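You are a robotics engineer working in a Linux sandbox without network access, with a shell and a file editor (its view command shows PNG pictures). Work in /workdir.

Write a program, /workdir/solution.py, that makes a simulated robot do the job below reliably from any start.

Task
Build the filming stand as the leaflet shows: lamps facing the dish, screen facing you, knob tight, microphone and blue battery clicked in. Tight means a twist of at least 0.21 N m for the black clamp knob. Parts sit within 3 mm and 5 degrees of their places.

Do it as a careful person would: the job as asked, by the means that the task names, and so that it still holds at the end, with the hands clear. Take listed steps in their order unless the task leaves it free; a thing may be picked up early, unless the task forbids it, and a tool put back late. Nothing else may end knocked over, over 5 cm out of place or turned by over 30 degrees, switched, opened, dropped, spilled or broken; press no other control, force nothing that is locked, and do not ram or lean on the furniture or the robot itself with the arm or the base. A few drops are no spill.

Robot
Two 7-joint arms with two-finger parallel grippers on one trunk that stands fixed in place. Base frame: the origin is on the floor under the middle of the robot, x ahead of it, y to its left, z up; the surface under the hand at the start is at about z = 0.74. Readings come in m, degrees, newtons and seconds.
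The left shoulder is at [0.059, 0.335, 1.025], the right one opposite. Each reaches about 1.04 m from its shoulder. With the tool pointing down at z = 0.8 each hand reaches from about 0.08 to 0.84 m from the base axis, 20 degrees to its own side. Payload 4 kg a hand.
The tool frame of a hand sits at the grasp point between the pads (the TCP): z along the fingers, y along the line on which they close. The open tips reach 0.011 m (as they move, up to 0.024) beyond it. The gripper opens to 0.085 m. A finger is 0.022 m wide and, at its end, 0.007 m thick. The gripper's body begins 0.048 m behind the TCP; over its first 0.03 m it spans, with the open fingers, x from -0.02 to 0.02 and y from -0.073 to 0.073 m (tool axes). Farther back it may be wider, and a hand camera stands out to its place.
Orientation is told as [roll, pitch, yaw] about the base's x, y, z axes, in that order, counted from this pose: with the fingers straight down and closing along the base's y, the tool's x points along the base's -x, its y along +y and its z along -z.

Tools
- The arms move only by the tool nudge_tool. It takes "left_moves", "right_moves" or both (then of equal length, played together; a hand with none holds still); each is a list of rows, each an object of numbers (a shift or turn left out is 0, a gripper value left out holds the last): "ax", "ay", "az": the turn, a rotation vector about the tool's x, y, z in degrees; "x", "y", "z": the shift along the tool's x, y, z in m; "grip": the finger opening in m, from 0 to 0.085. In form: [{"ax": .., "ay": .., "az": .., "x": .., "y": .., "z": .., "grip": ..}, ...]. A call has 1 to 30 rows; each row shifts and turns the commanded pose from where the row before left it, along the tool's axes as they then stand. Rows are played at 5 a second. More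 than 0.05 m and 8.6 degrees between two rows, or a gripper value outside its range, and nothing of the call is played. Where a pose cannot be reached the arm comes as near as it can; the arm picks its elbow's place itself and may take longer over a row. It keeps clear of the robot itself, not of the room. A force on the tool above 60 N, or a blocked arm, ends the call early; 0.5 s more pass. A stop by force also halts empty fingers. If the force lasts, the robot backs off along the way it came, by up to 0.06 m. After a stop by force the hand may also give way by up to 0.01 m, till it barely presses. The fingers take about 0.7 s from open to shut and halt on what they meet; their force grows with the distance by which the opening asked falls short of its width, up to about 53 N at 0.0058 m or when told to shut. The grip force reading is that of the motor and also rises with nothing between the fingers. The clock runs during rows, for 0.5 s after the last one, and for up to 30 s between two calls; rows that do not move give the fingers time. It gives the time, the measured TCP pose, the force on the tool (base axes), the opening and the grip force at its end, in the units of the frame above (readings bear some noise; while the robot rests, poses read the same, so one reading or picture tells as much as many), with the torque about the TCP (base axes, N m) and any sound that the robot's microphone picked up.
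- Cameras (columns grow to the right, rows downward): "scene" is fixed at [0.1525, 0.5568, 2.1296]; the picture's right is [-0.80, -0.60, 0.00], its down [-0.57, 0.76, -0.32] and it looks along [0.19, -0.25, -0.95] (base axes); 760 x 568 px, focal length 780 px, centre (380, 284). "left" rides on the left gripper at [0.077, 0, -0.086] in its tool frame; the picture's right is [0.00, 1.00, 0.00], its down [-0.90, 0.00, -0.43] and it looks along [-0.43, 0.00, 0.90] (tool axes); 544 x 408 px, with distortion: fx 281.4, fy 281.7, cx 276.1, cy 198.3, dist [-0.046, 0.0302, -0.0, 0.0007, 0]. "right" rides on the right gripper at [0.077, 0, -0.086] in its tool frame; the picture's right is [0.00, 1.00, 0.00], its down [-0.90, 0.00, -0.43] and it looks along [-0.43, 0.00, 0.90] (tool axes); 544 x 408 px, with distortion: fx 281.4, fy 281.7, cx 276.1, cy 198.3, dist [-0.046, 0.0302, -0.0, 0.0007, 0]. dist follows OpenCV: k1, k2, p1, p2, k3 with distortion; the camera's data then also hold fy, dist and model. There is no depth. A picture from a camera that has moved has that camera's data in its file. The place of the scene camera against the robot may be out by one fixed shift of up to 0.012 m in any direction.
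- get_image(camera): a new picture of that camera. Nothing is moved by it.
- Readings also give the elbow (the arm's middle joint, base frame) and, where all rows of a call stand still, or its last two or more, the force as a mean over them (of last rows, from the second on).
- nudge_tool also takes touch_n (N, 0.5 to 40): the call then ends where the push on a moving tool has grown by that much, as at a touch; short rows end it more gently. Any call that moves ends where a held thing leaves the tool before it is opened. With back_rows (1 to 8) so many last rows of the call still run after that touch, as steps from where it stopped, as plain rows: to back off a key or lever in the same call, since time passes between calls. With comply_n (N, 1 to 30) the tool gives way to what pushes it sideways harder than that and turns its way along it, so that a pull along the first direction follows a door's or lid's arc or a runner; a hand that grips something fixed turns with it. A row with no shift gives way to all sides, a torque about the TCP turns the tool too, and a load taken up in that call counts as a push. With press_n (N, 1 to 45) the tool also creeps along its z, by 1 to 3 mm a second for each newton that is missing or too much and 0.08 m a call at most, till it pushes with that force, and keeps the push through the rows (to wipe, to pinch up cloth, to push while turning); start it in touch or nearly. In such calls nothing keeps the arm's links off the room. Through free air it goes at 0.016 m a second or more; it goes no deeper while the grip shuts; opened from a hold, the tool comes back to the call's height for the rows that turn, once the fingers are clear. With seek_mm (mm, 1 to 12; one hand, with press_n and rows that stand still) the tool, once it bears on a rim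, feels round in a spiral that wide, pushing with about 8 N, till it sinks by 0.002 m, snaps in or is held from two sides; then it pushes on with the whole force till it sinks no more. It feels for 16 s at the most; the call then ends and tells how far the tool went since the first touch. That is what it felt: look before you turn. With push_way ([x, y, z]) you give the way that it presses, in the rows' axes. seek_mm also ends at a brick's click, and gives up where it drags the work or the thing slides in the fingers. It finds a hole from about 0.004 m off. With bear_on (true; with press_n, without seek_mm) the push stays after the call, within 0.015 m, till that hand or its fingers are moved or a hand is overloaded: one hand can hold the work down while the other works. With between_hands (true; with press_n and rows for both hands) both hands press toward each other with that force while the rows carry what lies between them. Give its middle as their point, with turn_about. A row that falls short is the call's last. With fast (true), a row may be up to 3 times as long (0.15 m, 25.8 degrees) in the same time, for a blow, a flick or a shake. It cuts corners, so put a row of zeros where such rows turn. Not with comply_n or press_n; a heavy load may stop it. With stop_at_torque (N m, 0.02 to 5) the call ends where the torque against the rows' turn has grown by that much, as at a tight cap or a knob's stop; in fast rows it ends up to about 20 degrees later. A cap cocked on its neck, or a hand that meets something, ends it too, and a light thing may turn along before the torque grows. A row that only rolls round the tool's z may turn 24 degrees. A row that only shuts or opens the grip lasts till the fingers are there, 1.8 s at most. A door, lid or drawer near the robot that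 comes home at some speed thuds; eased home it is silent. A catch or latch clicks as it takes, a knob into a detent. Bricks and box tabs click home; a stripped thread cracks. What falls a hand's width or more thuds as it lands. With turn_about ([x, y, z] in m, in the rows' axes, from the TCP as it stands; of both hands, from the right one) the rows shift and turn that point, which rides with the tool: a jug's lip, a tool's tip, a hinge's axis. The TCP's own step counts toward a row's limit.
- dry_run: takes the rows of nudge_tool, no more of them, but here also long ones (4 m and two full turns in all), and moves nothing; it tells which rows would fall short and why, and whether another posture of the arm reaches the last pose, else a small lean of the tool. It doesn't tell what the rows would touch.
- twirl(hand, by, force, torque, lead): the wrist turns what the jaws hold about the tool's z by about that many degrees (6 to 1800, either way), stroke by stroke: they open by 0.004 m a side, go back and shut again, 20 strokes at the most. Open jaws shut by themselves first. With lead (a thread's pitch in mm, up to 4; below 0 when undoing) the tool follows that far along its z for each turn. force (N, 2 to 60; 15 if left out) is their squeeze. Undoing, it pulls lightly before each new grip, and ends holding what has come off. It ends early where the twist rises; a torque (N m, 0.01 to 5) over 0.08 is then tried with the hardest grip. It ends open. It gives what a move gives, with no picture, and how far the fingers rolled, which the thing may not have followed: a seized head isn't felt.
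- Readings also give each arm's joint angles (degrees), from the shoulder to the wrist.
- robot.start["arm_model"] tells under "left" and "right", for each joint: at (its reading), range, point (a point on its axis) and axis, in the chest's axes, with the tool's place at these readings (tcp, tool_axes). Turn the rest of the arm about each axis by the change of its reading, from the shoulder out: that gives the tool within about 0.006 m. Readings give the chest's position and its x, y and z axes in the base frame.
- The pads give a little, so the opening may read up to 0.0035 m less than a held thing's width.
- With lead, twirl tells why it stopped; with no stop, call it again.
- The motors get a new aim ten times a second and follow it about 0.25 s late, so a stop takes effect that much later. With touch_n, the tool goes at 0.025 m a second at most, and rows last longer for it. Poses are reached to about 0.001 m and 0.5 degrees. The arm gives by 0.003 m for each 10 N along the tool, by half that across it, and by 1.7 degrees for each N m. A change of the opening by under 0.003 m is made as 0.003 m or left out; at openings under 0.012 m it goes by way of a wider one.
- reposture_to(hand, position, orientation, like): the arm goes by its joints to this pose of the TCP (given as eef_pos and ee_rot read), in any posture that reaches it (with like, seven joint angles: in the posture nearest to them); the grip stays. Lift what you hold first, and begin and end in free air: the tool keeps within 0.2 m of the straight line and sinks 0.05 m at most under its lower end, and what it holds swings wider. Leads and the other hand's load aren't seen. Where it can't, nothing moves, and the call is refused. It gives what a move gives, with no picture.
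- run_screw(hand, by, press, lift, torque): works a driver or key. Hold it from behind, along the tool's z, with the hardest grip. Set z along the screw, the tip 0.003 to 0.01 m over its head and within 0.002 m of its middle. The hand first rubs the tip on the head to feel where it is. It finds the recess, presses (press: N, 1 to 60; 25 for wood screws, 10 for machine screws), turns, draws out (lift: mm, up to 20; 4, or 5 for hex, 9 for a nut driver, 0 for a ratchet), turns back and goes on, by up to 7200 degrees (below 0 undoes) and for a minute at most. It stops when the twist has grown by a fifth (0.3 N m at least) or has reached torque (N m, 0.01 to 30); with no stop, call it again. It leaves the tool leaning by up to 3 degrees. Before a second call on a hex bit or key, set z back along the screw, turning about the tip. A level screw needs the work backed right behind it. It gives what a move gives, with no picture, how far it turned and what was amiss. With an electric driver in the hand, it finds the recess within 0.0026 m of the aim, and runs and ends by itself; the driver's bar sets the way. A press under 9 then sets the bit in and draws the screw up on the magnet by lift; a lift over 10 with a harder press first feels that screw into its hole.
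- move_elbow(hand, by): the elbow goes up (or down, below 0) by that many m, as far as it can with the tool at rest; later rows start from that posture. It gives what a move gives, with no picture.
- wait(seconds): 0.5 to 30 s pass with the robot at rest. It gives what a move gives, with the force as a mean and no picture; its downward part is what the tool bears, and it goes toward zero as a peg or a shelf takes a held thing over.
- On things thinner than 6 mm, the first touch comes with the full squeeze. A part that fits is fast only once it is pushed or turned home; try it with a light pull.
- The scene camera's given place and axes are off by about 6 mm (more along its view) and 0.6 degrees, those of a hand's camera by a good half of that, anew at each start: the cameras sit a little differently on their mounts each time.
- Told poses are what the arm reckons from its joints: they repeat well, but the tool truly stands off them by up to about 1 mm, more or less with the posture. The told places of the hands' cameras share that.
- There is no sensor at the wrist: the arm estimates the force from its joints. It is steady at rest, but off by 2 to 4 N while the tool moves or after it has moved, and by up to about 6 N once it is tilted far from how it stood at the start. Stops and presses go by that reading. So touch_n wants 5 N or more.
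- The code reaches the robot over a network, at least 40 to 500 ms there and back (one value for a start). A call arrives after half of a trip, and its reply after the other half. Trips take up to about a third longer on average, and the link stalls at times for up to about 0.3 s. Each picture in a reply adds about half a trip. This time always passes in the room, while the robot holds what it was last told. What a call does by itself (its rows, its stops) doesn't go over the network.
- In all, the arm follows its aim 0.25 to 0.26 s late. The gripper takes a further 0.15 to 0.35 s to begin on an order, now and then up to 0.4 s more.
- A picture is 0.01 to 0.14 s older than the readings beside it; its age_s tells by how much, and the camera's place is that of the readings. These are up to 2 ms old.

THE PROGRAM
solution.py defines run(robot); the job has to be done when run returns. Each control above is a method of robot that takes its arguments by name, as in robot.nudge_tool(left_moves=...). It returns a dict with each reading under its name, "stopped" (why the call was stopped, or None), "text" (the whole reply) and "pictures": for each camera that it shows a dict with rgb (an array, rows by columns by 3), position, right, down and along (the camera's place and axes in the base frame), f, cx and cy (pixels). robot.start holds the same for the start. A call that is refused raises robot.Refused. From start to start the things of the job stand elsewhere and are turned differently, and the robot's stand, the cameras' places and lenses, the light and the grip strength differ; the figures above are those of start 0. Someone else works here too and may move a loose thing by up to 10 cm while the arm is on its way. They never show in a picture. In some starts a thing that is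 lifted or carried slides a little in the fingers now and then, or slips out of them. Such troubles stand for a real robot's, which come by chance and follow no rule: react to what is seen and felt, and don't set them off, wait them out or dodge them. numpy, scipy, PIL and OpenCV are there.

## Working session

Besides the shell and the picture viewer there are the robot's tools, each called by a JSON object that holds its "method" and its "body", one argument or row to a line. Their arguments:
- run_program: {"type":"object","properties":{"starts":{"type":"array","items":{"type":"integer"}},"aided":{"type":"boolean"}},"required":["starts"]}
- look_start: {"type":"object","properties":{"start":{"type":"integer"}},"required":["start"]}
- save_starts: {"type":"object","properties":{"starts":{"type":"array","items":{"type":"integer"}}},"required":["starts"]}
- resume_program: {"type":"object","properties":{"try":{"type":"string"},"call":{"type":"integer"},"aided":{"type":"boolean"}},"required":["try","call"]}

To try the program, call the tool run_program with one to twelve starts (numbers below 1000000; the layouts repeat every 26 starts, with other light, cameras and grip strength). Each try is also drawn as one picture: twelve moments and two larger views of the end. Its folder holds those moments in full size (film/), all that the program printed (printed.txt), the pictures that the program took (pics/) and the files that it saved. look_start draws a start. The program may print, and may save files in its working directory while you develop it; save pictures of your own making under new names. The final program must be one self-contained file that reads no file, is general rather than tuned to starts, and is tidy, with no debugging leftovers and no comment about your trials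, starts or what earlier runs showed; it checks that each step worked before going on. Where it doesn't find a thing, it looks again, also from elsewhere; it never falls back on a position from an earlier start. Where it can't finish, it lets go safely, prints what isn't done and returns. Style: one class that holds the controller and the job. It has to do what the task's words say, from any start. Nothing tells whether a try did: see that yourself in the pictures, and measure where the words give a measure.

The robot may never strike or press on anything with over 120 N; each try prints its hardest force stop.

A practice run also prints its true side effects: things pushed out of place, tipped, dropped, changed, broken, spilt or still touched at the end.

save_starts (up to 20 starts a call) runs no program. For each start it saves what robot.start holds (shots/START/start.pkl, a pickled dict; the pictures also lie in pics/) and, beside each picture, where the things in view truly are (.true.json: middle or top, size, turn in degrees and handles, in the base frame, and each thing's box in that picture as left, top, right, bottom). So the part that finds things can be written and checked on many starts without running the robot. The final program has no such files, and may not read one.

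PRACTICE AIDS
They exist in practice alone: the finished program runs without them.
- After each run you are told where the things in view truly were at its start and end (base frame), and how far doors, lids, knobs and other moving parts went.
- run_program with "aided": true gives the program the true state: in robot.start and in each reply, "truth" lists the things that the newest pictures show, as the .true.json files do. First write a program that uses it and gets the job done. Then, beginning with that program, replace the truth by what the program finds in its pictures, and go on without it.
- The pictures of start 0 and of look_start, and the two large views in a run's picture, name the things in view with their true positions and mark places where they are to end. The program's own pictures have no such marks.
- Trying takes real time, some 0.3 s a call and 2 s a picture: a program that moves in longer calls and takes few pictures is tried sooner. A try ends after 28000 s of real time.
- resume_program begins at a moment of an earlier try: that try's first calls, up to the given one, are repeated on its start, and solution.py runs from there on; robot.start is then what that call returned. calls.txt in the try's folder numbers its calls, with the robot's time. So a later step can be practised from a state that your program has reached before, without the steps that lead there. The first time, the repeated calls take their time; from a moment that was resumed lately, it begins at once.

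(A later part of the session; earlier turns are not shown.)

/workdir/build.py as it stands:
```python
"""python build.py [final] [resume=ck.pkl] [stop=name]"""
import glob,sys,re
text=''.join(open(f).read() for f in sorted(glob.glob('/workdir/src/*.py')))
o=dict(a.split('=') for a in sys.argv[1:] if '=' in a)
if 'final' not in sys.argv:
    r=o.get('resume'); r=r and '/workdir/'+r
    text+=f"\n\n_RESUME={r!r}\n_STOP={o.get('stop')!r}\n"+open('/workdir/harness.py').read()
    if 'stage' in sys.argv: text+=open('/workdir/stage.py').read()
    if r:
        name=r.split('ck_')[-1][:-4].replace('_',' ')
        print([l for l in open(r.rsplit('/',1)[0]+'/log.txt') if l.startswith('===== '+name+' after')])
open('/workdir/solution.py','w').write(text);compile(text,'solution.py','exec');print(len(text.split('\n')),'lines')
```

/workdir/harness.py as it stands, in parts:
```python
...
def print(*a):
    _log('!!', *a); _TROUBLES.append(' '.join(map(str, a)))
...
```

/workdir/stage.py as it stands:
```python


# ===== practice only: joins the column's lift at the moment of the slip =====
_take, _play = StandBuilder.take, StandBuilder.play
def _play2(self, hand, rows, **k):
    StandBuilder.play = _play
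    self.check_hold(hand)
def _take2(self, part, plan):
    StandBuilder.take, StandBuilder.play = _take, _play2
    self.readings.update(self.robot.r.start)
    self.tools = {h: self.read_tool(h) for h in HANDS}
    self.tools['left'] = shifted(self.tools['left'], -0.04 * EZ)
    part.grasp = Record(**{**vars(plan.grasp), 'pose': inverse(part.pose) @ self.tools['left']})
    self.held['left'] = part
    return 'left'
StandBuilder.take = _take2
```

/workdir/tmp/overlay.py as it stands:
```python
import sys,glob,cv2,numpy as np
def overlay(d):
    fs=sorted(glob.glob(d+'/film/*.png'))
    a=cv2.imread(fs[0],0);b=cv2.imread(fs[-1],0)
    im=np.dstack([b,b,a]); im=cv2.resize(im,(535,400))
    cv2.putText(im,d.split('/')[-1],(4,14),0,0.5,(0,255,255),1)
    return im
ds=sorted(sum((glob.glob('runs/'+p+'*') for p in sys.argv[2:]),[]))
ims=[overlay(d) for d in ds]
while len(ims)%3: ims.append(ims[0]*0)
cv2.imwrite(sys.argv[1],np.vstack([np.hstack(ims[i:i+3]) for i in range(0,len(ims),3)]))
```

```bash
cd /workdir && python build.py final && wc -l solution.py && awk 'length>120' solution.py | wc -l && grep -n -i -E "practice|harness|truth|trial|debug|open\(|imwrite|pickle|start [0-9]|run [0-9]" solution.py | head -20; python -m pyflakes solution.py 2>&1 | head; cp solution.py tmp/solution_final_060.py; rm -rf tmp/src_060; cp -r src tmp/src_060; ls src; grep -n "^class \|^def " solution.py
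```

```text
3015 lines
3014 solution.py
0
python3.13: No module named pyflakes
a_geometry.py
b_parts.py
c_vision.py
c_z_search.py
d_arm.py
d_grasp.py
e_job.py
24:def unit(v):
29:def turn(axis, degrees):
36:def pose(rotation=np.eye(3), position=(0, 0, 0)):
43:def at(x=0, y=0, z=0, yaw=0):
48:def inverse(t):
53:def apply(t, points):
57:def shifted(t, by):
61:def twisted(t, change, about):
67:def rotation_vector(r):
71:def angle_of(r):
75:def angle_between(a, b):
79:def swing(a, b):
87:def heading(v):
91:def on_table(t):
96:def cheapest(costs, most=None):
101:def wrapped(degrees):
124:def paint_table(hues, saturations, values):
138:def block(width, depth, bottom, top, x=0, y=0):
142:def filled_cells(blocks, pockets):
154:def cell_edges(cuts, solid):
172:def merged_cells(cuts, solid):
186:def face_points(low, high, step):
195:def lathe(profile, paints=None, x=0, y=0, cores=(), facets=36):
201:def lathe_surface(body, paint, step):
231:def patch(centre, across, up, paint, oval=False):
237:def patch_surface(mark, step):
248:def under_patch(mark, points):
254:def drum_boxes(radius, bottom, top, x=0, y=0):
260:def box_set(boxes):
266:def as_box(ends):
270:def within(points, boxes):
277:def lit_sides(middles, normal, other, kind, blocks, rims_above):
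287:def make_shape(paint, blocks=(), pockets=(), lathes=(), patches=(), step=2.5, floor=0, folds=1, reversible=False):
336:def placed(boxes, t):
340:def some(boxes, which):
344:def joined(sets):
349:def box_entries(boxes, eye, points, slack):
362:def boxes_hold(boxes, points, slack=0):
368:def boxes_hide(boxes, eye, points, slack=0.4 * MM):
373:def drums_hide(drums, eye, points, slack=0.4 * MM):
389:def shape_hides(shape, t, eye, points):
395:def box_gaps(moving, frames, fixed, beyond=0.03):
437:def board(paint, width, depth, top, sockets, lathes=()):
444:def brick(paint, width, depth, height):
449:def easel(width, height):
519:def camera_pose(picture):
524:def edge_distances(edges):
530:def oriented_distances(image):
541:def balanced_colours(image, blind_depths):
549:def colour_tones(image):
560:def cell_rays(view):
568:def blind_depths(view):
575:def make_view(picture, hand, tool, blinds, correction=np.eye(4)):
590:def project(view, points):
603:def in_picture(view, pixels, depth, border=3):
607:def sampled(image, pixels):
613:def facing_weights(shape, eye):
622:def hidden(view, points, others):
637:def visible_edges(view, shape, t, others=()):
649:def edge_frames(view, points, tangents):
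657:def edge_offsets(view, pixels, along, normal, reach, rising):
674:def direction_bins(along):
678:def closeness(spread):
683:def picture_shift(view, shape, t, seen, reach):
693:def edge_terms(view, shape, t, seen, reach, shift=(0, 0)):
707:def motion_rows(terms, about):
711:def spreads(tilt, yaw, across, height, axes=np.eye(3)):
723:def view_equations(rows, camera_rows, terms):
731:def fitted(shape, t, views, others=(), belief=FREE, slide=0, reaches=(4, 3, 3, 2, 2), about=None):
749:def calibrate(views, things, mounts, others=(), slides=(12, 6, 3, 0, 0, 0, 0)):
784:def edge_match(shape, t, views, others=()):
802:def sphere_points(count):
811:def spaced(weights, count):
816:def aspects(shape):
835:def lookups(view, x, y, depth):
847:def pose_scores(shape, poses, views, blur):
869:def overall_scores(shape, poses, views, blur):
875:def paint_map(view, paint, known=()):
888:def part_map(view, shape, known, edge):
897:def colour_votes(views, maps, points):
907:def grid_between(low, high, steps):
911:def colour_spots(shape, views, known, low, high):
926:def best_views(views, point, most):
937:def pose_distances(shape, poses, t):
944:def best_distinct(shape, poses, scores, apart, count):
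952:def scattered(shape, poses, count, size, freedom):
964:def narrowed(shape, poses, views, size, freedom, count=3, apart=None):
977:def floor_heights(known, points):
986:def lying_poses(shape, yaw_step):
997:def unexplained(view, known, edge):
1012:def swept_spots(shape, views, known, low, high):
1035:def judged(shape, t, views, others=()):
1053:def is_plausible(found):
1057:def is_certain(found):
1061:def is_settled(found):
1065:def fits_from(shape, guesses, views, known, size, freedom=ANYHOW, belief=FREE, count=3):
1071:def best_of(shape, results):
1080:def levelled(shape, t):
1087:def lean_of(shape, t):
1091:def dropped(shape, t, known):
1097:def turned_over(shape, t, turns):
1104:def laid_flat(shape, found, views, known):
1115:def fit_at(shape, spot, views, known, hint=None):
1145:def is_buried(shape, t, known):
1158:def search(shape, views, known, low, high, effort):
1174:def search_board(shape, views, known, low, high):
1189:def search_leaflet(views, about):
1199:def table_edge(views, low, high):
1206:def across_sight(views, point):
1212:def refitted(shape, t, views, known, belief, sizes, freedom, about=None):
1230:def is_borne_out(found):
1235:def nearest_alike(shape, t, like):
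1251:def tip_reach(opening):
1256:def bar(start, end, width, thickness):
1263:def finger_boxes(opening):
1271:def link_boxes(opening):
1288:def hand_boxes(opening):
1292:def make_arm(model, chest):
1299:def forward(arm, joints):
1312:def joint_step(arm, joints, wanted):
1321:def followed(arm, joints, poses):
1337:def limb_frames(arm, joints):
1349:def limb_gap(arm, joints, obstacles):
1355:def arm_boxes(arm, joints, tool, opening):
1359:def strain(arm, tools):
1379:def reach_across(arm, tools):
1385:def elbow_swivel(arm, joints):
1391:def straight_way(start, end, step=0.045, turn_step=8.2, long_way=False):
1403:def rows_along(start, poses):
1416:def plan_route(arm, joints, start, goal, body, obstacles, margin=0.02):
1450:def joint_way(arm, joints, goal, body, obstacles):
1462:def tool_rotation(yaw, pitch=0, roll=0):
1471:def viewpoints(target, distance):
1488:def gripping_faces(shape):
1513:def face_grasps(face, middle):
1538:def grasps_of(kind):
1553:def chosen(grasps, which):
1558:def crowding(widths, tools, ground, others):
1573:def is_screened(tools, points, others):
1582:def grasp_options(arms, shape, grasps, poses, ground, others, steepest, easy_tilt):
1602:def best_opening(width, tool, ground, others):
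1610:def are_alike(tools, tool, degrees=10):
1616:def opposed(first, second):
1621:def apart(first, second):
1628:def balanced(first, second):
1634:def grasp_pairs(grasps, first, second, suiting, room):
1655:def loaded_hand(shape, grasp):
1659:def cleared(body, tool, obstacles, least=0.03):
1665:def meeting_poses(arms, grasps, shape, obstacles, edge):
1683:def base_way(start, target, swing_by, lift, body, fixed, loose):
1720:def leaflet_step(name, kind, host, seat, depth, clicks=False, press=(0, 0)):
1779:class StandBuilder:
3013:def run(robot):
```

```bash
cd /workdir && python - <<'E'
import ast,re
s=open('solution.py').read()
t=ast.parse(s)
names=[]
for n in ast.walk(t):
    if isinstance(n,(ast.FunctionDef,ast.ClassDef)): names.append(n.name)
for n in t.body:
    if isinstance(n,ast.Assign):
        for x in n.targets:
            for y in ast.walk(x):
                if isinstance(y,ast.Name): names.append(y.id)
    if isinstance(n,(ast.Import,ast.ImportFrom)):
        for a in n.names: names.append(a.asname or a.name)
for nm in sorted(set(names)):
    if len(re.findall(r'\b'+re.escape(nm)+r'\b',s))<2: print('unused',nm)
E
head -22 solution.py; ls -d tries/* 2>/dev/null | tail -3; ls
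```

```text
unused __init__
"""Builds the filming stand of the leaflet with two arms and their hand cameras.

Every part has a small solid model.  The models are fitted to the edges and colours in the
pictures, grasps are planned against them, and each part is looked at again before it is
taken, while it is held and after it has been put in its place.
"""
import functools
import itertools
from types import SimpleNamespace as Record

import cv2
import numpy as np
from scipy.spatial.transform import Rotation

MM = 0.001
TABLE = 0.74
EX, EY, EZ = np.eye(3)


# ---------------------------------------------------------------------------------------------
# Poses are 4 x 4 matrices in metres; angles are in degrees unless a name says otherwise.
# ---------------------------------------------------------------------------------------------
base_explore.py
build.py
data
dev.py
exp_head.py
fitdims.py
harness.py
lg.sh
mkexp.py
pics
raw.sh
runs
shots
sm.sh
solution.py
src
stage.py
start0
tmp
tr.sh
util.py
```

{"method": "run_program", "body": {
  "starts": [225,226,227,228,229,230,231,232,233,234,235,236]
}}

```text
start 225: the program ran to its end; ended at 1191 s after 569 calls; force stops 0; side effects: none; picture: runs/060_start225/film.png
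truly, at the start (base frame, m): camera stand base middle [0.589, 0.043, 0.772], turned 9.0 degrees; small tasting dish middle [0.44, 0.25, 0.763], turned 1.0 degrees; white reflector card middle [0.618, 0.415, 0.79], turned -90.0 degrees; blue monitor middle [0.618, 0.26, 0.807], turned -90.0 degrees; white power bank middle [0.698, 0.225, 0.792], turned -90.0 degrees; square column middle [0.698, 0.445, 0.843], turned -90.0 degrees; red boom middle [0.471, 0.461, 0.766], turned -128.0 degrees; small black camera middle [0.602, -0.156, 0.774], turned 108.0 degrees; orange windshield middle [0.726, -0.337, 0.768], turned 10.0 degrees; lamp stalk middle [0.698, 0.36, 0.795], turned -90.0 degrees; grey lamp head middle [0.399, -0.342, 0.77], turned -59.0 degrees; yellow lamp battery middle [0.543, -0.139, 0.77], turned 91.0 degrees; lamp diffuser middle [0.69, -0.194, 0.781], turned -89.0 degrees; lamp stalk middle [0.698, 0.3, 0.795], turned -90.0 degrees; grey lamp head middle [0.466, -0.199, 0.775], turned 128.0 degrees; yellow lamp battery middle [0.489, -0.454, 0.77], turned -171.0 degrees
truly, at the end (base frame, m): camera stand base middle [0.523, 0.022, 0.772], turned -90.0 degrees; small tasting dish middle [0.493, 0.022, 0.768], turned -74.0 degrees; white reflector card middle [0.547, 0.022, 0.795], turned -90.0 degrees; blue monitor middle [0.595, 0.1, 0.812], turned -90.0 degrees; white power bank middle [0.595, -0.057, 0.797], turned -90.0 degrees; square column middle [0.592, 0.021, 0.848], turned -90.0 degrees; red boom middle [0.559, 0.021, 0.917], turned -90.0 degrees; small black camera middle [0.491, 0.021, 0.929], turned 90.0 degrees; orange windshield middle [0.638, 0.021, 0.973], turned 87.0 degrees; grey lamp head middle [0.493, -0.075, 0.85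], turned 180.0 degrees; yellow lamp battery middle [0.494, -0.08, 0.873], turned 180.0 degrees; lamp diffuser middle [0.493, -0.062, 0.86], turned 0.0 degrees; grey lamp head middle [0.493, 0.119, 0.85], turned -1.0 degrees; yellow lamp battery middle [0.494, 0.124, 0.873], turned -1.0 degrees; lamp diffuser middle [0.493, 0.107, 0.86], turned -1.0 degrees; black clamp knob middle [0.591, 0.021, 0.943], turned -14.0 degrees
base: the base is not as it was
The filming stand is built.

start 226: the program ran to its end; ended at 1394 s after 664 calls; force stops 0; side effects: none; picture: runs/060_start226/film.png
truly, at the start (base frame, m): camera stand base middle [0.618, 0.032, 0.772], turned -92.0 degrees; small tasting dish middle [0.439, 0.187, 0.763], turned 162.0 degrees; white reflector card middle [0.618, 0.415, 0.79], turned -90.0 degrees; blue monitor middle [0.618, 0.26, 0.807], turned -90.0 degrees; white power bank middle [0.808, 0.299, 0.75], turned -95.0 degrees; square column middle [0.698, 0.445, 0.843], turned -90.0 degrees; red boom middle [0.502, 0.462, 0.766], turned 154.0 degrees; small black camera middle [0.585, -0.5, 0.76], turned 157.0 degrees; orange windshield middle [0.443, -0.198, 0.768], turned -165.0 degrees; lamp stalk middle [0.698, 0.36, 0.795], turned -90.0 degrees; grey lamp head middle [0.413, -0.101, 0.771], turned -43.0 degrees; yellow lamp battery middle [0.471, -0.355, 0.77], turned 67.0 degrees; lamp diffuser middle [0.693, -0.18, 0.781], turned -90.0 degrees; lamp stalk middle [0.698, 0.3, 0.795], turned -90.0 degrees; grey lamp head middle [0.772, -0.466, 0.758], turned -112.0 degrees; yellow lamp battery middle [0.45, -0.28, 0.77], turned 98.0 degrees
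truly, at the end (base frame, m): camera stand base middle [0.548, 0.027, 0.772], turned -90.0 degrees; small tasting dish middle [0.518, 0.028, 0.768], turned -129.0 degrees; white reflector card middle [0.576, 0.028, 0.795], turned -90.0 degrees; blue monitor middle [0.62, 0.105, 0.812], turned -90.0 degrees; white power bank middle [0.619, -0.051, 0.797], turned 89.0 degrees; square column middle [0.617, 0.028, 0.848], turned -90.0 degrees; red boom middle [0.584, 0.028, 0.917], turned -90.0 degrees; small black camera middle [0.517, 0.03, 0.929], turned 89.0 degrees; orange windshield middle [0.662, 0.028, 0.973], turned 122.0 degrees; grey lamp head middle [0.518, 0.124, 0.85], turned 0.0 degrees; yellow lamp battery middle [0.517, -0.074, 0.873], turned -2.0 degrees; lamp diffuser middle [0.518, -0.057, 0.86], turned -1.0 degrees; grey lamp head middle [0.518, -0.069, 0.85], turned 179.0 degrees; yellow lamp battery middle [0.519, 0.129, 0.873], turned 180.0 degrees; lamp diffuser middle [0.518, 0.112, 0.86], turned 180.0 degrees; black clamp knob middle [0.616, 0.028, 0.943], turned 59.0 degrees
blue battery: the blue battery did not click
The filming stand is built.

start 227: the program ran to its end; ended at 1299 s after 576 calls; force stops 0; side effects: none; picture: runs/060_start227/film.png
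truly, at the start (base frame, m): camera stand base middle [0.562, 0.094, 0.772], turned 179.0 degrees; small tasting dish middle [0.516, 0.285, 0.763], turned 16.0 degrees; white reflector card middle [0.616, 0.47, 0.79], turned -94.0 degrees; blue monitor middle [0.605, 0.315, 0.807], turned -94.0 degrees; white power bank middle [0.734, 0.433, 0.792], turned 84.0 degrees; square column middle [0.698, 0.494, 0.843], turned -94.0 degrees; red boom middle [0.518, 0.434, 0.766], turned 176.0 degrees; small black camera middle [0.766, -0.386, 0.764], turned -149.0 degrees; orange windshield middle [0.679, -0.367, 0.768], turned 48.0 degrees; lamp stalk middle [0.692, 0.409, 0.795], turned -94.0 degrees; grey lamp head middle [0.537, -0.077, 0.775], turned -133.0 degrees; yellow lamp battery middle [0.467, -0.193, 0.77], turned -128.0 degrees; lamp diffuser middle [0.693, -0.13, 0.781], turned -90.0 degrees; lamp stalk middle [0.688, 0.349, 0.795], turned -94.0 degrees; grey lamp head middle [0.408, -0.07, 0.772], turned -10.0 degrees; yellow lamp battery middle [0.483, -0.24, 0.77], turned -70.0 degrees
truly, at the end (base frame, m): camera stand base middle [0.522, 0.087, 0.772], turned -90.0 degrees; small tasting dish middle [0.493, 0.087, 0.768], turned -34.0 degrees; white reflector card middle [0.548, 0.088, 0.795], turned -90.0 degrees; blue monitor middle [0.594, 0.165, 0.812], turned -90.0 degrees; white power bank middle [0.594, 0.01, 0.797], turned 90.0 degrees; square column middle [0.592, 0.088, 0.848], turned -90.0 degrees; red boom middle [0.558, 0.089, 0.917], turned -90.0 degrees; small black camera middle [0.491, 0.089, 0.929], turned -90.0 degrees; orange windshield middle [0.637, 0.089, 0.973], turned 172.0 degrees; grey lamp head middle [0.493,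 -0.009, 0.85], turned -179.0 degrees; yellow lamp battery middle [0.493, 0.189, 0.873], turned -179.0 degrees; lamp diffuser middle [0.493, 0.172, 0.86], turned -179.0 degrees; lamp stalk middle [0.493, -0.012, 0.8], turned -90.0 degrees; grey lamp head middle [0.493, 0.184, 0.85], turned 1.0 degrees; yellow lamp battery middle [0.493, -0.014, 0.873], turned 1.0 degrees; lamp diffuser middle [0.493, 0.003, 0.86], turned -179.0 degrees
The filming stand is built.

start 228: the program ran to its end; ended at 1470 s after 596 calls; force stops 0; side effects: none; picture: runs/060_start228/film.png
truly, at the start (base frame, m): camera stand base middle [0.58, 0.133, 0.772], turned -89.0 degrees; small tasting dish middle [0.415, 0.334, 0.76], turned -150.0 degrees; white reflector card middle [0.618, 0.515, 0.79], turned -90.0 degrees; blue monitor middle [0.618, 0.36, 0.807], turned -90.0 degrees; white power bank middle [0.762, 0.389, 0.782], turned -86.0 degrees; square column middle [0.698, 0.545, 0.843], turned -90.0 degrees; red boom middle [0.539, 0.431, 0.766], turned 9.0 degrees; small black camera middle [0.57, -0.107, 0.773], turned -106.0 degrees; orange windshield middle [0.486, -0.039, 0.768], turned -53.0 degrees; lamp stalk middle [0.698, 0.46, 0.795], turned -90.0 degrees; grey lamp head middle [0.487, -0.113, 0.775], turned 2.0 degrees; yellow lamp battery middle [0.452, -0.185, 0.77], turned -179.0 degrees; lamp diffuser middle [0.702, -0.078, 0.781], turned -89.0 degrees; lamp stalk middle [0.698, 0.4, 0.795], turned -90.0 degrees; grey lamp head middle [0.765, -0.13, 0.773], turned 138.0 degrees; yellow lamp battery middle [0.651, -0.377, 0.746], turned 17.0 degrees
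truly, at the end (base frame, m): camera stand base middle [0.522, 0.128, 0.772], turned -91.0 degrees; small tasting dish middle [0.492, 0.129, 0.768], turned 86.0 degrees; white reflector card middle [0.55, 0.128, 0.795], turned -91.0 degrees; blue monitor middle [0.594, 0.206, 0.812], turned -91.0 degrees; white power bank middle [0.593, 0.049, 0.797], turned -91.0 degrees; square column middle [0.591, 0.127, 0.848], turned -91.0 degrees; red boom middle [0.558, 0.127, 0.917], turned -91.0 degrees; small black camera middle [0.49, 0.128, 0.929], turned -91.0 degrees; orange windshield middle [0.636, 0.126, 0.973], turned -137.0 degrees; grey lamp head middle [0.493, 0.225, 0.85], turned 0.0 degrees; yellow lamp battery middle [0.493, 0.23, 0.873], turned 180.0 degrees; lamp diffuser middle [0.491, 0.044, 0.86], turned 179.0 degrees; lamp stalk middle [0.493, 0.228, 0.8], turned -91.0 degrees; grey lamp head middle [0.491, 0.032, 0.85], turned 179.0 degrees; yellow lamp battery middle [0.491, 0.027, 0.873], turned 179.0 degrees; lamp diffuser middle [0.493, 0.213, 0.86], turned 180.0 degrees
right lamp: the head is not as it was
The filming stand is built.

start 229: the program ran to its end; ended at 1386 s after 670 calls; force stops 0; side effects: none; picture: runs/060_start229/film.png
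truly, at the start (base frame, m): camera stand base middle [0.512, 0.024, 0.772], turned -92.0 degrees; small tasting dish middle [0.386, 0.232, 0.763], turned -171.0 degrees; white reflector card middle [0.568, 0.415, 0.79], turned -90.0 degrees; blue monitor middle [0.568, 0.26, 0.807], turned -90.0 degrees; white power bank middle [0.754, 0.29, 0.75], turned -127.0 degrees; square column middle [0.648, 0.445, 0.843], turned -90.0 degrees; red boom middle [0.473, 0.373, 0.766], turned -180.0 degrees; small black camera middle [0.541, -0.234, 0.774], turned -59.0 degrees; orange windshield middle [0.671, -0.482, 0.755], turned -12.0 degrees; lamp stalk middle [0.648, 0.36, 0.795], turned -90.0 degrees; grey lamp head middle [0.406, -0.155, 0.775], turned -33.0 degrees; yellow lamp battery middle [0.734, -0.214, 0.746], turned 118.0 degrees; lamp diffuser middle [0.643, -0.18, 0.781], turned -90.0 degrees; lamp stalk middle [0.648, 0.3, 0.795], turned -90.0 degrees; grey lamp head middle [0.585, -0.462, 0.771], turned -144.0 degrees; yellow lamp battery middle [0.424, -0.276, 0.77], turned -43.0 degrees
truly, at the end (base frame, m): camera stand base middle [0.512, 0.024, 0.772], turned -92.0 degrees; small tasting dish middle [0.483, 0.025, 0.768], turned 115.0 degrees; white reflector card middle [0.538, 0.023, 0.795], turned -93.0 degrees; blue monitor middle [0.587, 0.099, 0.812], turned -92.0 degrees; white power bank middle [0.581, -0.056, 0.797], turned -92.0 degrees; square column middle [0.582, 0.022, 0.848], turned -92.0 degrees; red boom middle [0.548, 0.024, 0.917], turned -93.0 degrees; small black camera middle [0.48, 0.028, 0.929], turned -93.0 degrees; orange windshield middle [0.627, 0.022, 0.973], turned -35.0 degrees; grey lamp head middle [0.487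, 0.122, 0.85], turned -3.0 degrees; yellow lamp battery middle [0.478, -0.076, 0.873], turned 178.0 degrees; lamp diffuser middle [0.479, -0.059, 0.86], turned -2.0 degrees; grey lamp head middle [0.478, -0.071, 0.85], turned 178.0 degrees; yellow lamp battery middle [0.487, 0.126, 0.873], turned -3.0 degrees; lamp diffuser middle [0.486, 0.109, 0.86], turned -3.0 degrees; black clamp knob middle [0.581, 0.023, 0.943], turned -86.0 degrees
power bank: the power bank slipped out of the left hand
power bank: the power bank slipped out of the left hand
blue battery: the blue battery did not click
The filming stand is built.

start 230: the program ran to its end; ended at 1210 s after 560 calls; force stops 0; side effects: none; picture: runs/060_start230/film.png
truly, at the start (base frame, m): camera stand base middle [0.474, 0.074, 0.772], turned 164.0 degrees; small tasting dish middle [0.345, 0.269, 0.763], turned -123.0 degrees; white reflector card middle [0.518, 0.465, 0.79], turned -90.0 degrees; blue monitor middle [0.518, 0.31, 0.807], turned -90.0 degrees; white power bank middle [0.598, 0.275, 0.792], turned -90.0 degrees; square column middle [0.598, 0.495, 0.843], turned -90.0 degrees; red boom middle [0.458, 0.357, 0.766], turned -176.0 degrees; small black camera middle [0.59, -0.377, 0.773], turned 140.0 degrees; orange windshield middle [0.548, -0.232, 0.768], turned -131.0 degrees; lamp stalk middle [0.598, 0.41, 0.795], turned -90.0 degrees; grey lamp head middle [0.342, -0.116, 0.775], turned -46.0 degrees; yellow lamp battery middle [0.638, -0.122, 0.77], turned -165.0 degrees; lamp diffuser middle [0.593, -0.13, 0.781], turned -90.0 degrees; lamp stalk middle [0.598, 0.35, 0.795], turned -90.0 degrees; grey lamp head middle [0.366, -0.384, 0.775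], turned 42.0 degrees; yellow lamp battery middle [0.472, -0.171, 0.77], turned -116.0 degrees
truly, at the end (base frame, m): camera stand base middle [0.475, 0.08, 0.772], turned -90.0 degrees; small tasting dish middle [0.445, 0.079, 0.768], turned 152.0 degrees; white reflector card middle [0.499, 0.08, 0.795], turned -90.0 degrees; blue monitor middle [0.547, 0.158, 0.812], turned -90.0 degrees; white power bank middle [0.546, 0.001, 0.797], turned -90.0 degrees; square column middle [0.544, 0.08, 0.848], turned -90.0 degrees; red boom middle [0.511, 0.08, 0.917], turned -90.0 degrees; small black camera middle [0.443, 0.08, 0.929], turned 90.0 degrees; orange windshield middle [0.59, 0.08, 0.973], turned 162.0 degrees; lamp stalk middle [0.445, -0.02, 0.8], turned -90.0 degrees; grey lamp head middle [0.445, 0.176, 0.85], turned 0.0 degrees; yellow lamp battery middle [0.445, -0.022, 0.873], turned 179.0 degrees; lamp diffuser middle [0.445, -0.005, 0.86], turned -1.0 degrees; lamp stalk middle [0.445, 0.18, 0.8], turned -90.0 degrees; grey lamp head middle [0.445, -0.017, 0.85], turned 179.0 degrees; yellow lamp battery middle [0.445, 0.181, 0.873], turned -180.0 degrees
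The filming stand is built.

start 231: the program ran to its end; ended at 1625 s after 678 calls; force stops 0; side effects: none; picture: runs/060_start231/film.png
truly, at the start (base frame, m): camera stand base middle [0.668, -0.02, 0.772], turned -90.0 degrees; small tasting dish middle [0.5, 0.138, 0.763], turned 98.0 degrees; white reflector card middle [0.664, 0.361, 0.79], turned -92.0 degrees; blue monitor middle [0.658, 0.207, 0.807], turned -92.0 degrees; white power bank middle [0.837, 0.36, 0.755], turned -48.0 degrees; square column middle [0.745, 0.389, 0.843], turned -92.0 degrees; red boom middle [0.567, 0.322, 0.766], turned 178.0 degrees; small black camera middle [0.867, -0.311, 0.76], turned 90.0 degrees; orange windshield middle [0.461, -0.15, 0.758], turned 127.0 degrees; lamp stalk middle [0.742, 0.304, 0.795], turned -92.0 degrees; grey lamp head middle [0.532, -0.186, 0.775], turned 28.0 degrees; yellow lamp battery middle [0.628, -0.209, 0.77], turned 180.0 degrees; lamp diffuser middle [0.745, -0.224, 0.781], turned -90.0 degrees; lamp stalk middle [0.739, 0.244, 0.795], turned -92.0 degrees; grey lamp head middle [0.456, -0.41, 0.771], turned -170.0 degrees; yellow lamp battery middle [0.476, -0.524, 0.755], turned 159.0 degrees
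truly, at the end (base frame, m): camera stand base middle [0.589, -0.026, 0.772], turned -89.0 degrees; small tasting dish middle [0.559, -0.027, 0.768], turned 29.0 degrees; white reflector card middle [0.615, -0.025, 0.795], turned -89.0 degrees; blue monitor middle [0.659, 0.054, 0.812], turned -89.0 degrees; white power bank middle [0.661, -0.102, 0.797], turned -89.0 degrees; square column middle [0.658, -0.024, 0.848], turned -89.0 degrees; red boom middle [0.625, -0.024, 0.917], turned -89.0 degrees; small black camera middle [0.557, -0.024, 0.929], turned -89.0 degrees; orange windshield middle [0.703, -0.023, 0.973], turned -153.0 degrees; grey lamp head middle [0.557, 0.071, 0.85], turned 1.0 degrees; yellow lamp battery middle [0.556, 0.076, 0.873], turned -179.0 degrees; lamp diffuser middle [0.56, -0.11, 0.86], turned 1.0 degrees; grey lamp head middle [0.56, -0.123, 0.85], turned -179.0 degrees; yellow lamp battery middle [0.56, -0.128, 0.873], turned 1.0 degrees; lamp diffuser middle [0.557, 0.058, 0.86], turned -179.0 degrees; black clamp knob middle [0.657, -0.023, 0.943], turned -98.0 degrees
The filming stand is built.

start 232: the program ran to its end; ended at 1498 s after 619 calls; force stops 0; side effects: none; picture: runs/060_start232/film.png
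truly, at the start (base frame, m): camera stand base middle [0.584, 0.131, 0.772], turned -95.0 degrees; small tasting dish middle [0.473, 0.34, 0.763], turned -90.0 degrees; white reflector card middle [0.618, 0.515, 0.79], turned -90.0 degrees; blue monitor middle [0.618, 0.36, 0.807], turned -90.0 degrees; white power bank middle [0.741, 0.598, 0.792], turned 56.0 degrees; square column middle [0.698, 0.545, 0.843], turned -90.0 degrees; red boom middle [0.523, 0.473, 0.766], turned -180.0 degrees; small black camera middle [0.695, -0.317, 0.773], turned -158.0 degrees; orange windshield middle [0.509, -0.313, 0.768], turned 16.0 degrees; lamp stalk middle [0.698, 0.46, 0.795], turned -90.0 degrees; grey lamp head middle [0.414, -0.035, 0.773], turned 161.0 degrees; yellow lamp battery middle [0.734, -0.106, 0.77], turned -141.0 degrees; lamp diffuser middle [0.696, -0.075, 0.781], turned -89.0 degrees; lamp stalk middle [0.698, 0.4, 0.795], turned -90.0 degrees; grey lamp head middle [0.476, -0.156, 0.775], turned 57.0 degrees; yellow lamp battery middle [0.451, -0.283, 0.77], turned 171.0 degrees
truly, at the end (base frame, m): camera stand base middle [0.527, 0.133, 0.772], turned -91.0 degrees; small tasting dish middle [0.497, 0.133, 0.768], turned -17.0 degrees; white reflector card middle [0.553, 0.133, 0.795], turned -91.0 degrees; blue monitor middle [0.6, 0.21, 0.812], turned -91.0 degrees; white power bank middle [0.598, 0.054, 0.797], turned 88.0 degrees; square column middle [0.596, 0.132, 0.848], turned -91.0 degrees; red boom middle [0.563, 0.133, 0.917], turned -91.0 degrees; small black camera middle [0.495, 0.135, 0.929], turned 89.0 degrees; orange windshield middle [0.641, 0.132, 0.973], turned 177.0 degrees; lamp stalk middle [0.496, 0.034, 0.8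], turned -91.0 degrees; grey lamp head middle [0.498, 0.23, 0.85], turned -1.0 degrees; yellow lamp battery middle [0.498, 0.235, 0.873], turned -1.0 degrees; lamp diffuser middle [0.499, 0.218, 0.86], turned -1.0 degrees; grey lamp head middle [0.495, 0.037, 0.85], turned 179.0 degrees; yellow lamp battery middle [0.495, 0.032, 0.873], turned -2.0 degrees; lamp diffuser middle [0.496, 0.049, 0.86], turned -1.0 degrees
The filming stand is built.

start 233: the program ran to its end; ended at 1351 s after 644 calls; force stops 0; side effects: none; picture: runs/060_start233/film.png
truly, at the start (base frame, m): camera stand base middle [0.618, 0.08, 0.772], turned -90.0 degrees; small tasting dish middle [0.442, 0.253, 0.763], turned 161.0 degrees; white reflector card middle [0.614, 0.462, 0.79], turned -90.0 degrees; blue monitor middle [0.615, 0.307, 0.807], turned -90.0 degrees; white power bank middle [0.662, 0.303, 0.792], turned -97.0 degrees; square column middle [0.694, 0.492, 0.843], turned -90.0 degrees; red boom middle [0.52, 0.419, 0.766], turned -180.0 degrees; small black camera middle [0.636, -0.197, 0.774], turned 18.0 degrees; orange windshield middle [0.577, -0.081, 0.768], turned 74.0 degrees; lamp stalk middle [0.695, 0.407, 0.795], turned -90.0 degrees; grey lamp head middle [0.395, -0.336, 0.765], turned -84.0 degrees; yellow lamp battery middle [0.511, -0.167, 0.77], turned -79.0 degrees; lamp diffuser middle [0.69, -0.132, 0.781], turned -90.0 degrees; lamp stalk middle [0.695, 0.347, 0.795], turned -90.0 degrees; grey lamp head middle [0.427, -0.259, 0.775], turned -16.0 degrees; yellow lamp battery middle [0.729, -0.125, 0.77], turned 64.0 degrees
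truly, at the end (base frame, m): camera stand base middle [0.52, 0.075, 0.772], turned -90.0 degrees; small tasting dish middle [0.49, 0.075, 0.768], turned 86.0 degrees; white reflector card middle [0.546, 0.076, 0.795], turned -90.0 degrees; blue monitor middle [0.592, 0.153, 0.812], turned -90.0 degrees; white power bank middle [0.592, -0.003, 0.797], turned -90.0 degrees; square column middle [0.59, 0.075, 0.848], turned -90.0 degrees; red boom middle [0.556, 0.076, 0.917], turned -90.0 degrees; small black camera middle [0.488, 0.075, 0.929], turned 90.0 degrees; orange windshield middle [0.635, 0.076, 0.973], turned 112.0 degrees; lamp stalk middle [0.49, -0.025, 0.8], turned -90.0 degrees; grey lamp head middle [0.491, -0.022, 0.85], turned 179.0 degrees; yellow lamp battery middle [0.49, 0.177, 0.873], turned -179.0 degrees; lamp diffuser middle [0.49, -0.009, 0.86], turned -1.0 degrees; grey lamp head middle [0.49, 0.172, 0.85], turned 1.0 degrees; yellow lamp battery middle [0.491, -0.026, 0.873], turned 180.0 degrees; lamp diffuser middle [0.49, 0.16, 0.86], turned -179.0 degrees
blue battery: the blue battery did not click
The filming stand is built.

start 234: the program ran to its end; ended at 1534 s after 717 calls; force stops 0; side effects: none; picture: runs/060_start234/film.png
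truly, at the start (base frame, m): camera stand base middle [0.539, 0.179, 0.772], turned -85.0 degrees; small tasting dish middle [0.326, 0.38, 0.763], turned 42.0 degrees; white reflector card middle [0.518, 0.565, 0.79], turned -90.0 degrees; blue monitor middle [0.518, 0.41, 0.807], turned -90.0 degrees; white power bank middle [0.468, 0.447, 0.792], turned -9.0 degrees; square column middle [0.598, 0.595, 0.843], turned -90.0 degrees; red boom middle [0.45, 0.584, 0.766], turned -11.0 degrees; small black camera middle [0.302, -0.002, 0.766], turned -9.0 degrees; orange windshield middle [0.494, -0.279, 0.768], turned -95.0 degrees; lamp stalk middle [0.598, 0.51, 0.795], turned -90.0 degrees; grey lamp head middle [0.561, -0.084, 0.775], turned -90.0 degrees; yellow lamp battery middle [0.567, -0.165, 0.77], turned -153.0 degrees; lamp diffuser middle [0.603, -0.034, 0.781], turned -91.0 degrees; lamp stalk middle [0.598, 0.45, 0.795], turned -90.0 degrees; grey lamp head middle [0.419, -0.046, 0.775], turned -97.0 degrees; yellow lamp battery middle [0.455, -0.187, 0.77], turned -116.0 degrees
truly, at the end (base frame, m): camera stand base middle [0.539, 0.179, 0.772], turned -85.0 degrees; small tasting dish middle [0.51, 0.176, 0.768], turned -86.0 degrees; white reflector card middle [0.566, 0.181, 0.795], turned -85.0 degrees; blue monitor middle [0.603, 0.264, 0.812], turned -85.0 degrees; white power bank middle [0.618, 0.108, 0.797], turned -85.0 degrees; square column middle [0.608, 0.185, 0.848], turned -85.0 degrees; red boom middle [0.575, 0.182, 0.917], turned -85.0 degrees; small black camera middle [0.508, 0.176, 0.929], turned -85.0 degrees; orange windshield middle [0.654, 0.19, 0.973], turned 32.0 degrees; grey lamp head middle [0.519, 0.08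, 0.85], turned -175.0 degrees; yellow lamp battery middle [0.519, 0.076, 0.873], turned -176.0 degrees; lamp diffuser middle [0.501, 0.26, 0.86], turned 5.0 degrees; lamp stalk middle [0.518, 0.077, 0.8], turned -85.0 degrees; grey lamp head middle [0.5, 0.273, 0.85], turned 5.0 degrees; yellow lamp battery middle [0.5, 0.277, 0.873], turned -175.0 degrees; lamp diffuser middle [0.518, 0.092, 0.86], turned -175.0 degrees
right lamp: the head does not go into its seat
blue battery: the right hand did not arrive: it fell short
blue battery: the blue battery did not click
The filming stand is built.

start 235: the program ran to its end; ended at 1506 s after 697 calls; force stops 0; side effects: none; picture: runs/060_start235/film.png
truly, at the start (base frame, m): camera stand base middle [0.433, 0.077, 0.772], turned 7.0 degrees; small tasting dish middle [0.347, 0.257, 0.763], turned 82.0 degrees; white reflector card middle [0.519, 0.468, 0.79], turned -94.0 degrees; blue monitor middle [0.508, 0.314, 0.807], turned -94.0 degrees; white power bank middle [0.681, 0.346, 0.75], turned 89.0 degrees; square column middle [0.6, 0.493, 0.843], turned -94.0 degrees; red boom middle [0.437, 0.429, 0.766], turned -175.0 degrees; small black camera middle [0.442, -0.183, 0.773], turned 171.0 degrees; orange windshield middle [0.504, -0.41, 0.762], turned 34.0 degrees; lamp stalk middle [0.595, 0.408, 0.795], turned -94.0 degrees; grey lamp head middle [0.33, -0.17, 0.775], turned -5.0 degrees; yellow lamp battery middle [0.479, -0.048, 0.746], turned 1.0 degrees; lamp diffuser middle [0.593, -0.13, 0.781], turned -90.0 degrees; lamp stalk middle [0.591, 0.348, 0.795], turned -94.0 degrees; grey lamp head middle [0.364, -0.23, 0.775], turned 162.0 degrees; yellow lamp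 battery middle [0.62, -0.193, 0.77], turned -105.0 degrees
truly, at the end (base frame, m): camera stand base middle [0.472, 0.102, 0.772], turned -90.0 degrees; small tasting dish middle [0.443, 0.101, 0.768], turned -1.0 degrees; white reflector card middle [0.498, 0.102, 0.795], turned -90.0 degrees; blue monitor middle [0.543, 0.18, 0.812], turned -90.0 degrees; white power bank middle [0.544, 0.024, 0.797], turned -90.0 degrees; square column middle [0.542, 0.103, 0.848], turned -90.0 degrees; red boom middle [0.508, 0.103, 0.917], turned -90.0 degrees; small black camera middle [0.441, 0.104, 0.929], turned 90.0 degrees; orange windshield middle [0.587, 0.103, 0.973], turned 140.0 degrees; grey lamp head middle [0.441, 0.198, 0.85], turned 0.0 degrees; yellow lamp battery middle [0.443, 0.0, 0.873], turned 0.0 degrees; lamp diffuser middle [0.441, 0.185, 0.86], turned 0.0 degrees; grey lamp head middle [0.443, 0.004, 0.85], turned -180.0 degrees; yellow lamp battery middle [0.441, 0.203, 0.873], turned 0.0 degrees; lamp diffuser middle [0.442, 0.017, 0.86], turned -180.0 degrees; black clamp knob middle [0.541, 0.103, 0.943], turned -83.0 degrees
blue battery: the blue battery did not click
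The filming stand is built.

start 236: the program ran to its end; ended at 1545 s after 649 calls; force stops 0; side effects: none; picture: runs/060_start236/film.png
truly, at the start (base frame, m): camera stand base middle [0.534, 0.136, 0.772], turned -92.0 degrees; small tasting dish middle [0.341, 0.271, 0.76], turned -114.0 degrees; white reflector card middle [0.518, 0.515, 0.79], turned -90.0 degrees; blue monitor middle [0.518, 0.36, 0.807], turned -90.0 degrees; white power bank middle [0.659, 0.484, 0.782], turned 83.0 degrees; square column middle [0.598, 0.545, 0.843], turned -90.0 degrees; red boom middle [0.392, 0.523, 0.766], turned -61.0 degrees; small black camera middle [0.331, -0.105, 0.773], turned -5.0 degrees; orange windshield middle [0.396, -0.091, 0.768], turned 22.0 degrees; lamp stalk middle [0.598, 0.46, 0.795], turned -90.0 degrees; grey lamp head middle [0.432, -0.364, 0.771], turned -34.0 degrees; yellow lamp battery middle [0.355, -0.027, 0.77], turned 117.0 degrees; lamp diffuser middle [0.593, -0.08, 0.781], turned -90.0 degrees; lamp stalk middle [0.598, 0.4, 0.795], turned -90.0 degrees; grey lamp head middle [0.665, -0.221, 0.771], turned 160.0 degrees; yellow lamp battery middle [0.627, -0.125, 0.77], turned 122.0 degrees
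truly, at the end (base frame, m): camera stand base middle [0.534, 0.136, 0.772], turned -92.0 degrees; small tasting dish middle [0.504, 0.137, 0.768], turned -38.0 degrees; white reflector card middle [0.56, 0.135, 0.795], turned -92.0 degrees; blue monitor middle [0.608, 0.212, 0.812], turned -92.0 degrees; white power bank middle [0.603, 0.056, 0.797], turned 89.0 degrees; square column middle [0.603, 0.134, 0.848], turned -92.0 degrees; red boom middle [0.57, 0.136, 0.917], turned -92.0 degrees; small black camera middle [0.503, 0.138, 0.929], turned -92.0 degrees; orange windshield middle [0.649, 0.133, 0.973], turned 31.0 degrees; grey lamp head middle [0.508, 0.235, 0.85], turned -1.0 degrees; yellow lamp battery middle [0.507, 0.24, 0.873], turned -2.0 degrees; lamp diffuser middle [0.507, 0.222, 0.86], turned -1.0 degrees; lamp stalk middle [0.507, 0.237, 0.8], turned -92.0 degrees; grey lamp head middle [0.501, 0.041, 0.85], turned 178.0 degrees; yellow lamp battery middle [0.5, 0.036, 0.873], turned 178.0 degrees; lamp diffuser middle [0.501, 0.053, 0.86], turned -2.0 degrees
blue battery: the right hand met something on its way down to the blue battery
blue battery: the blue battery slipped out of the right hand
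blue battery: the blue battery did not click
The filming stand is built.
```

```bash
cd /workdir && export PYTHONPATH=/workdir:$PYTHONPATH && python tmp/overlay.py tmp/ov.png 060_ ; ls runs/060_start229; cat runs/060_start229/printed.txt; grep -n -i -E "click|thud|crack" runs/060_start229/calls.txt | head -20; head -5 runs/060_start229/calls.txt
```

```text
calls.txt
film
film.png
pics
printed.txt
solution.py
power bank: the power bank slipped out of the left hand
power bank: the power bank slipped out of the left hand
blue battery: the blue battery did not click
The filming stand is built.
1 1.8 s nudge_tool
2 1.9 s get_image
3 3.7 s nudge_tool
4 5.9 s move_elbow
5 6.0 s get_image
```

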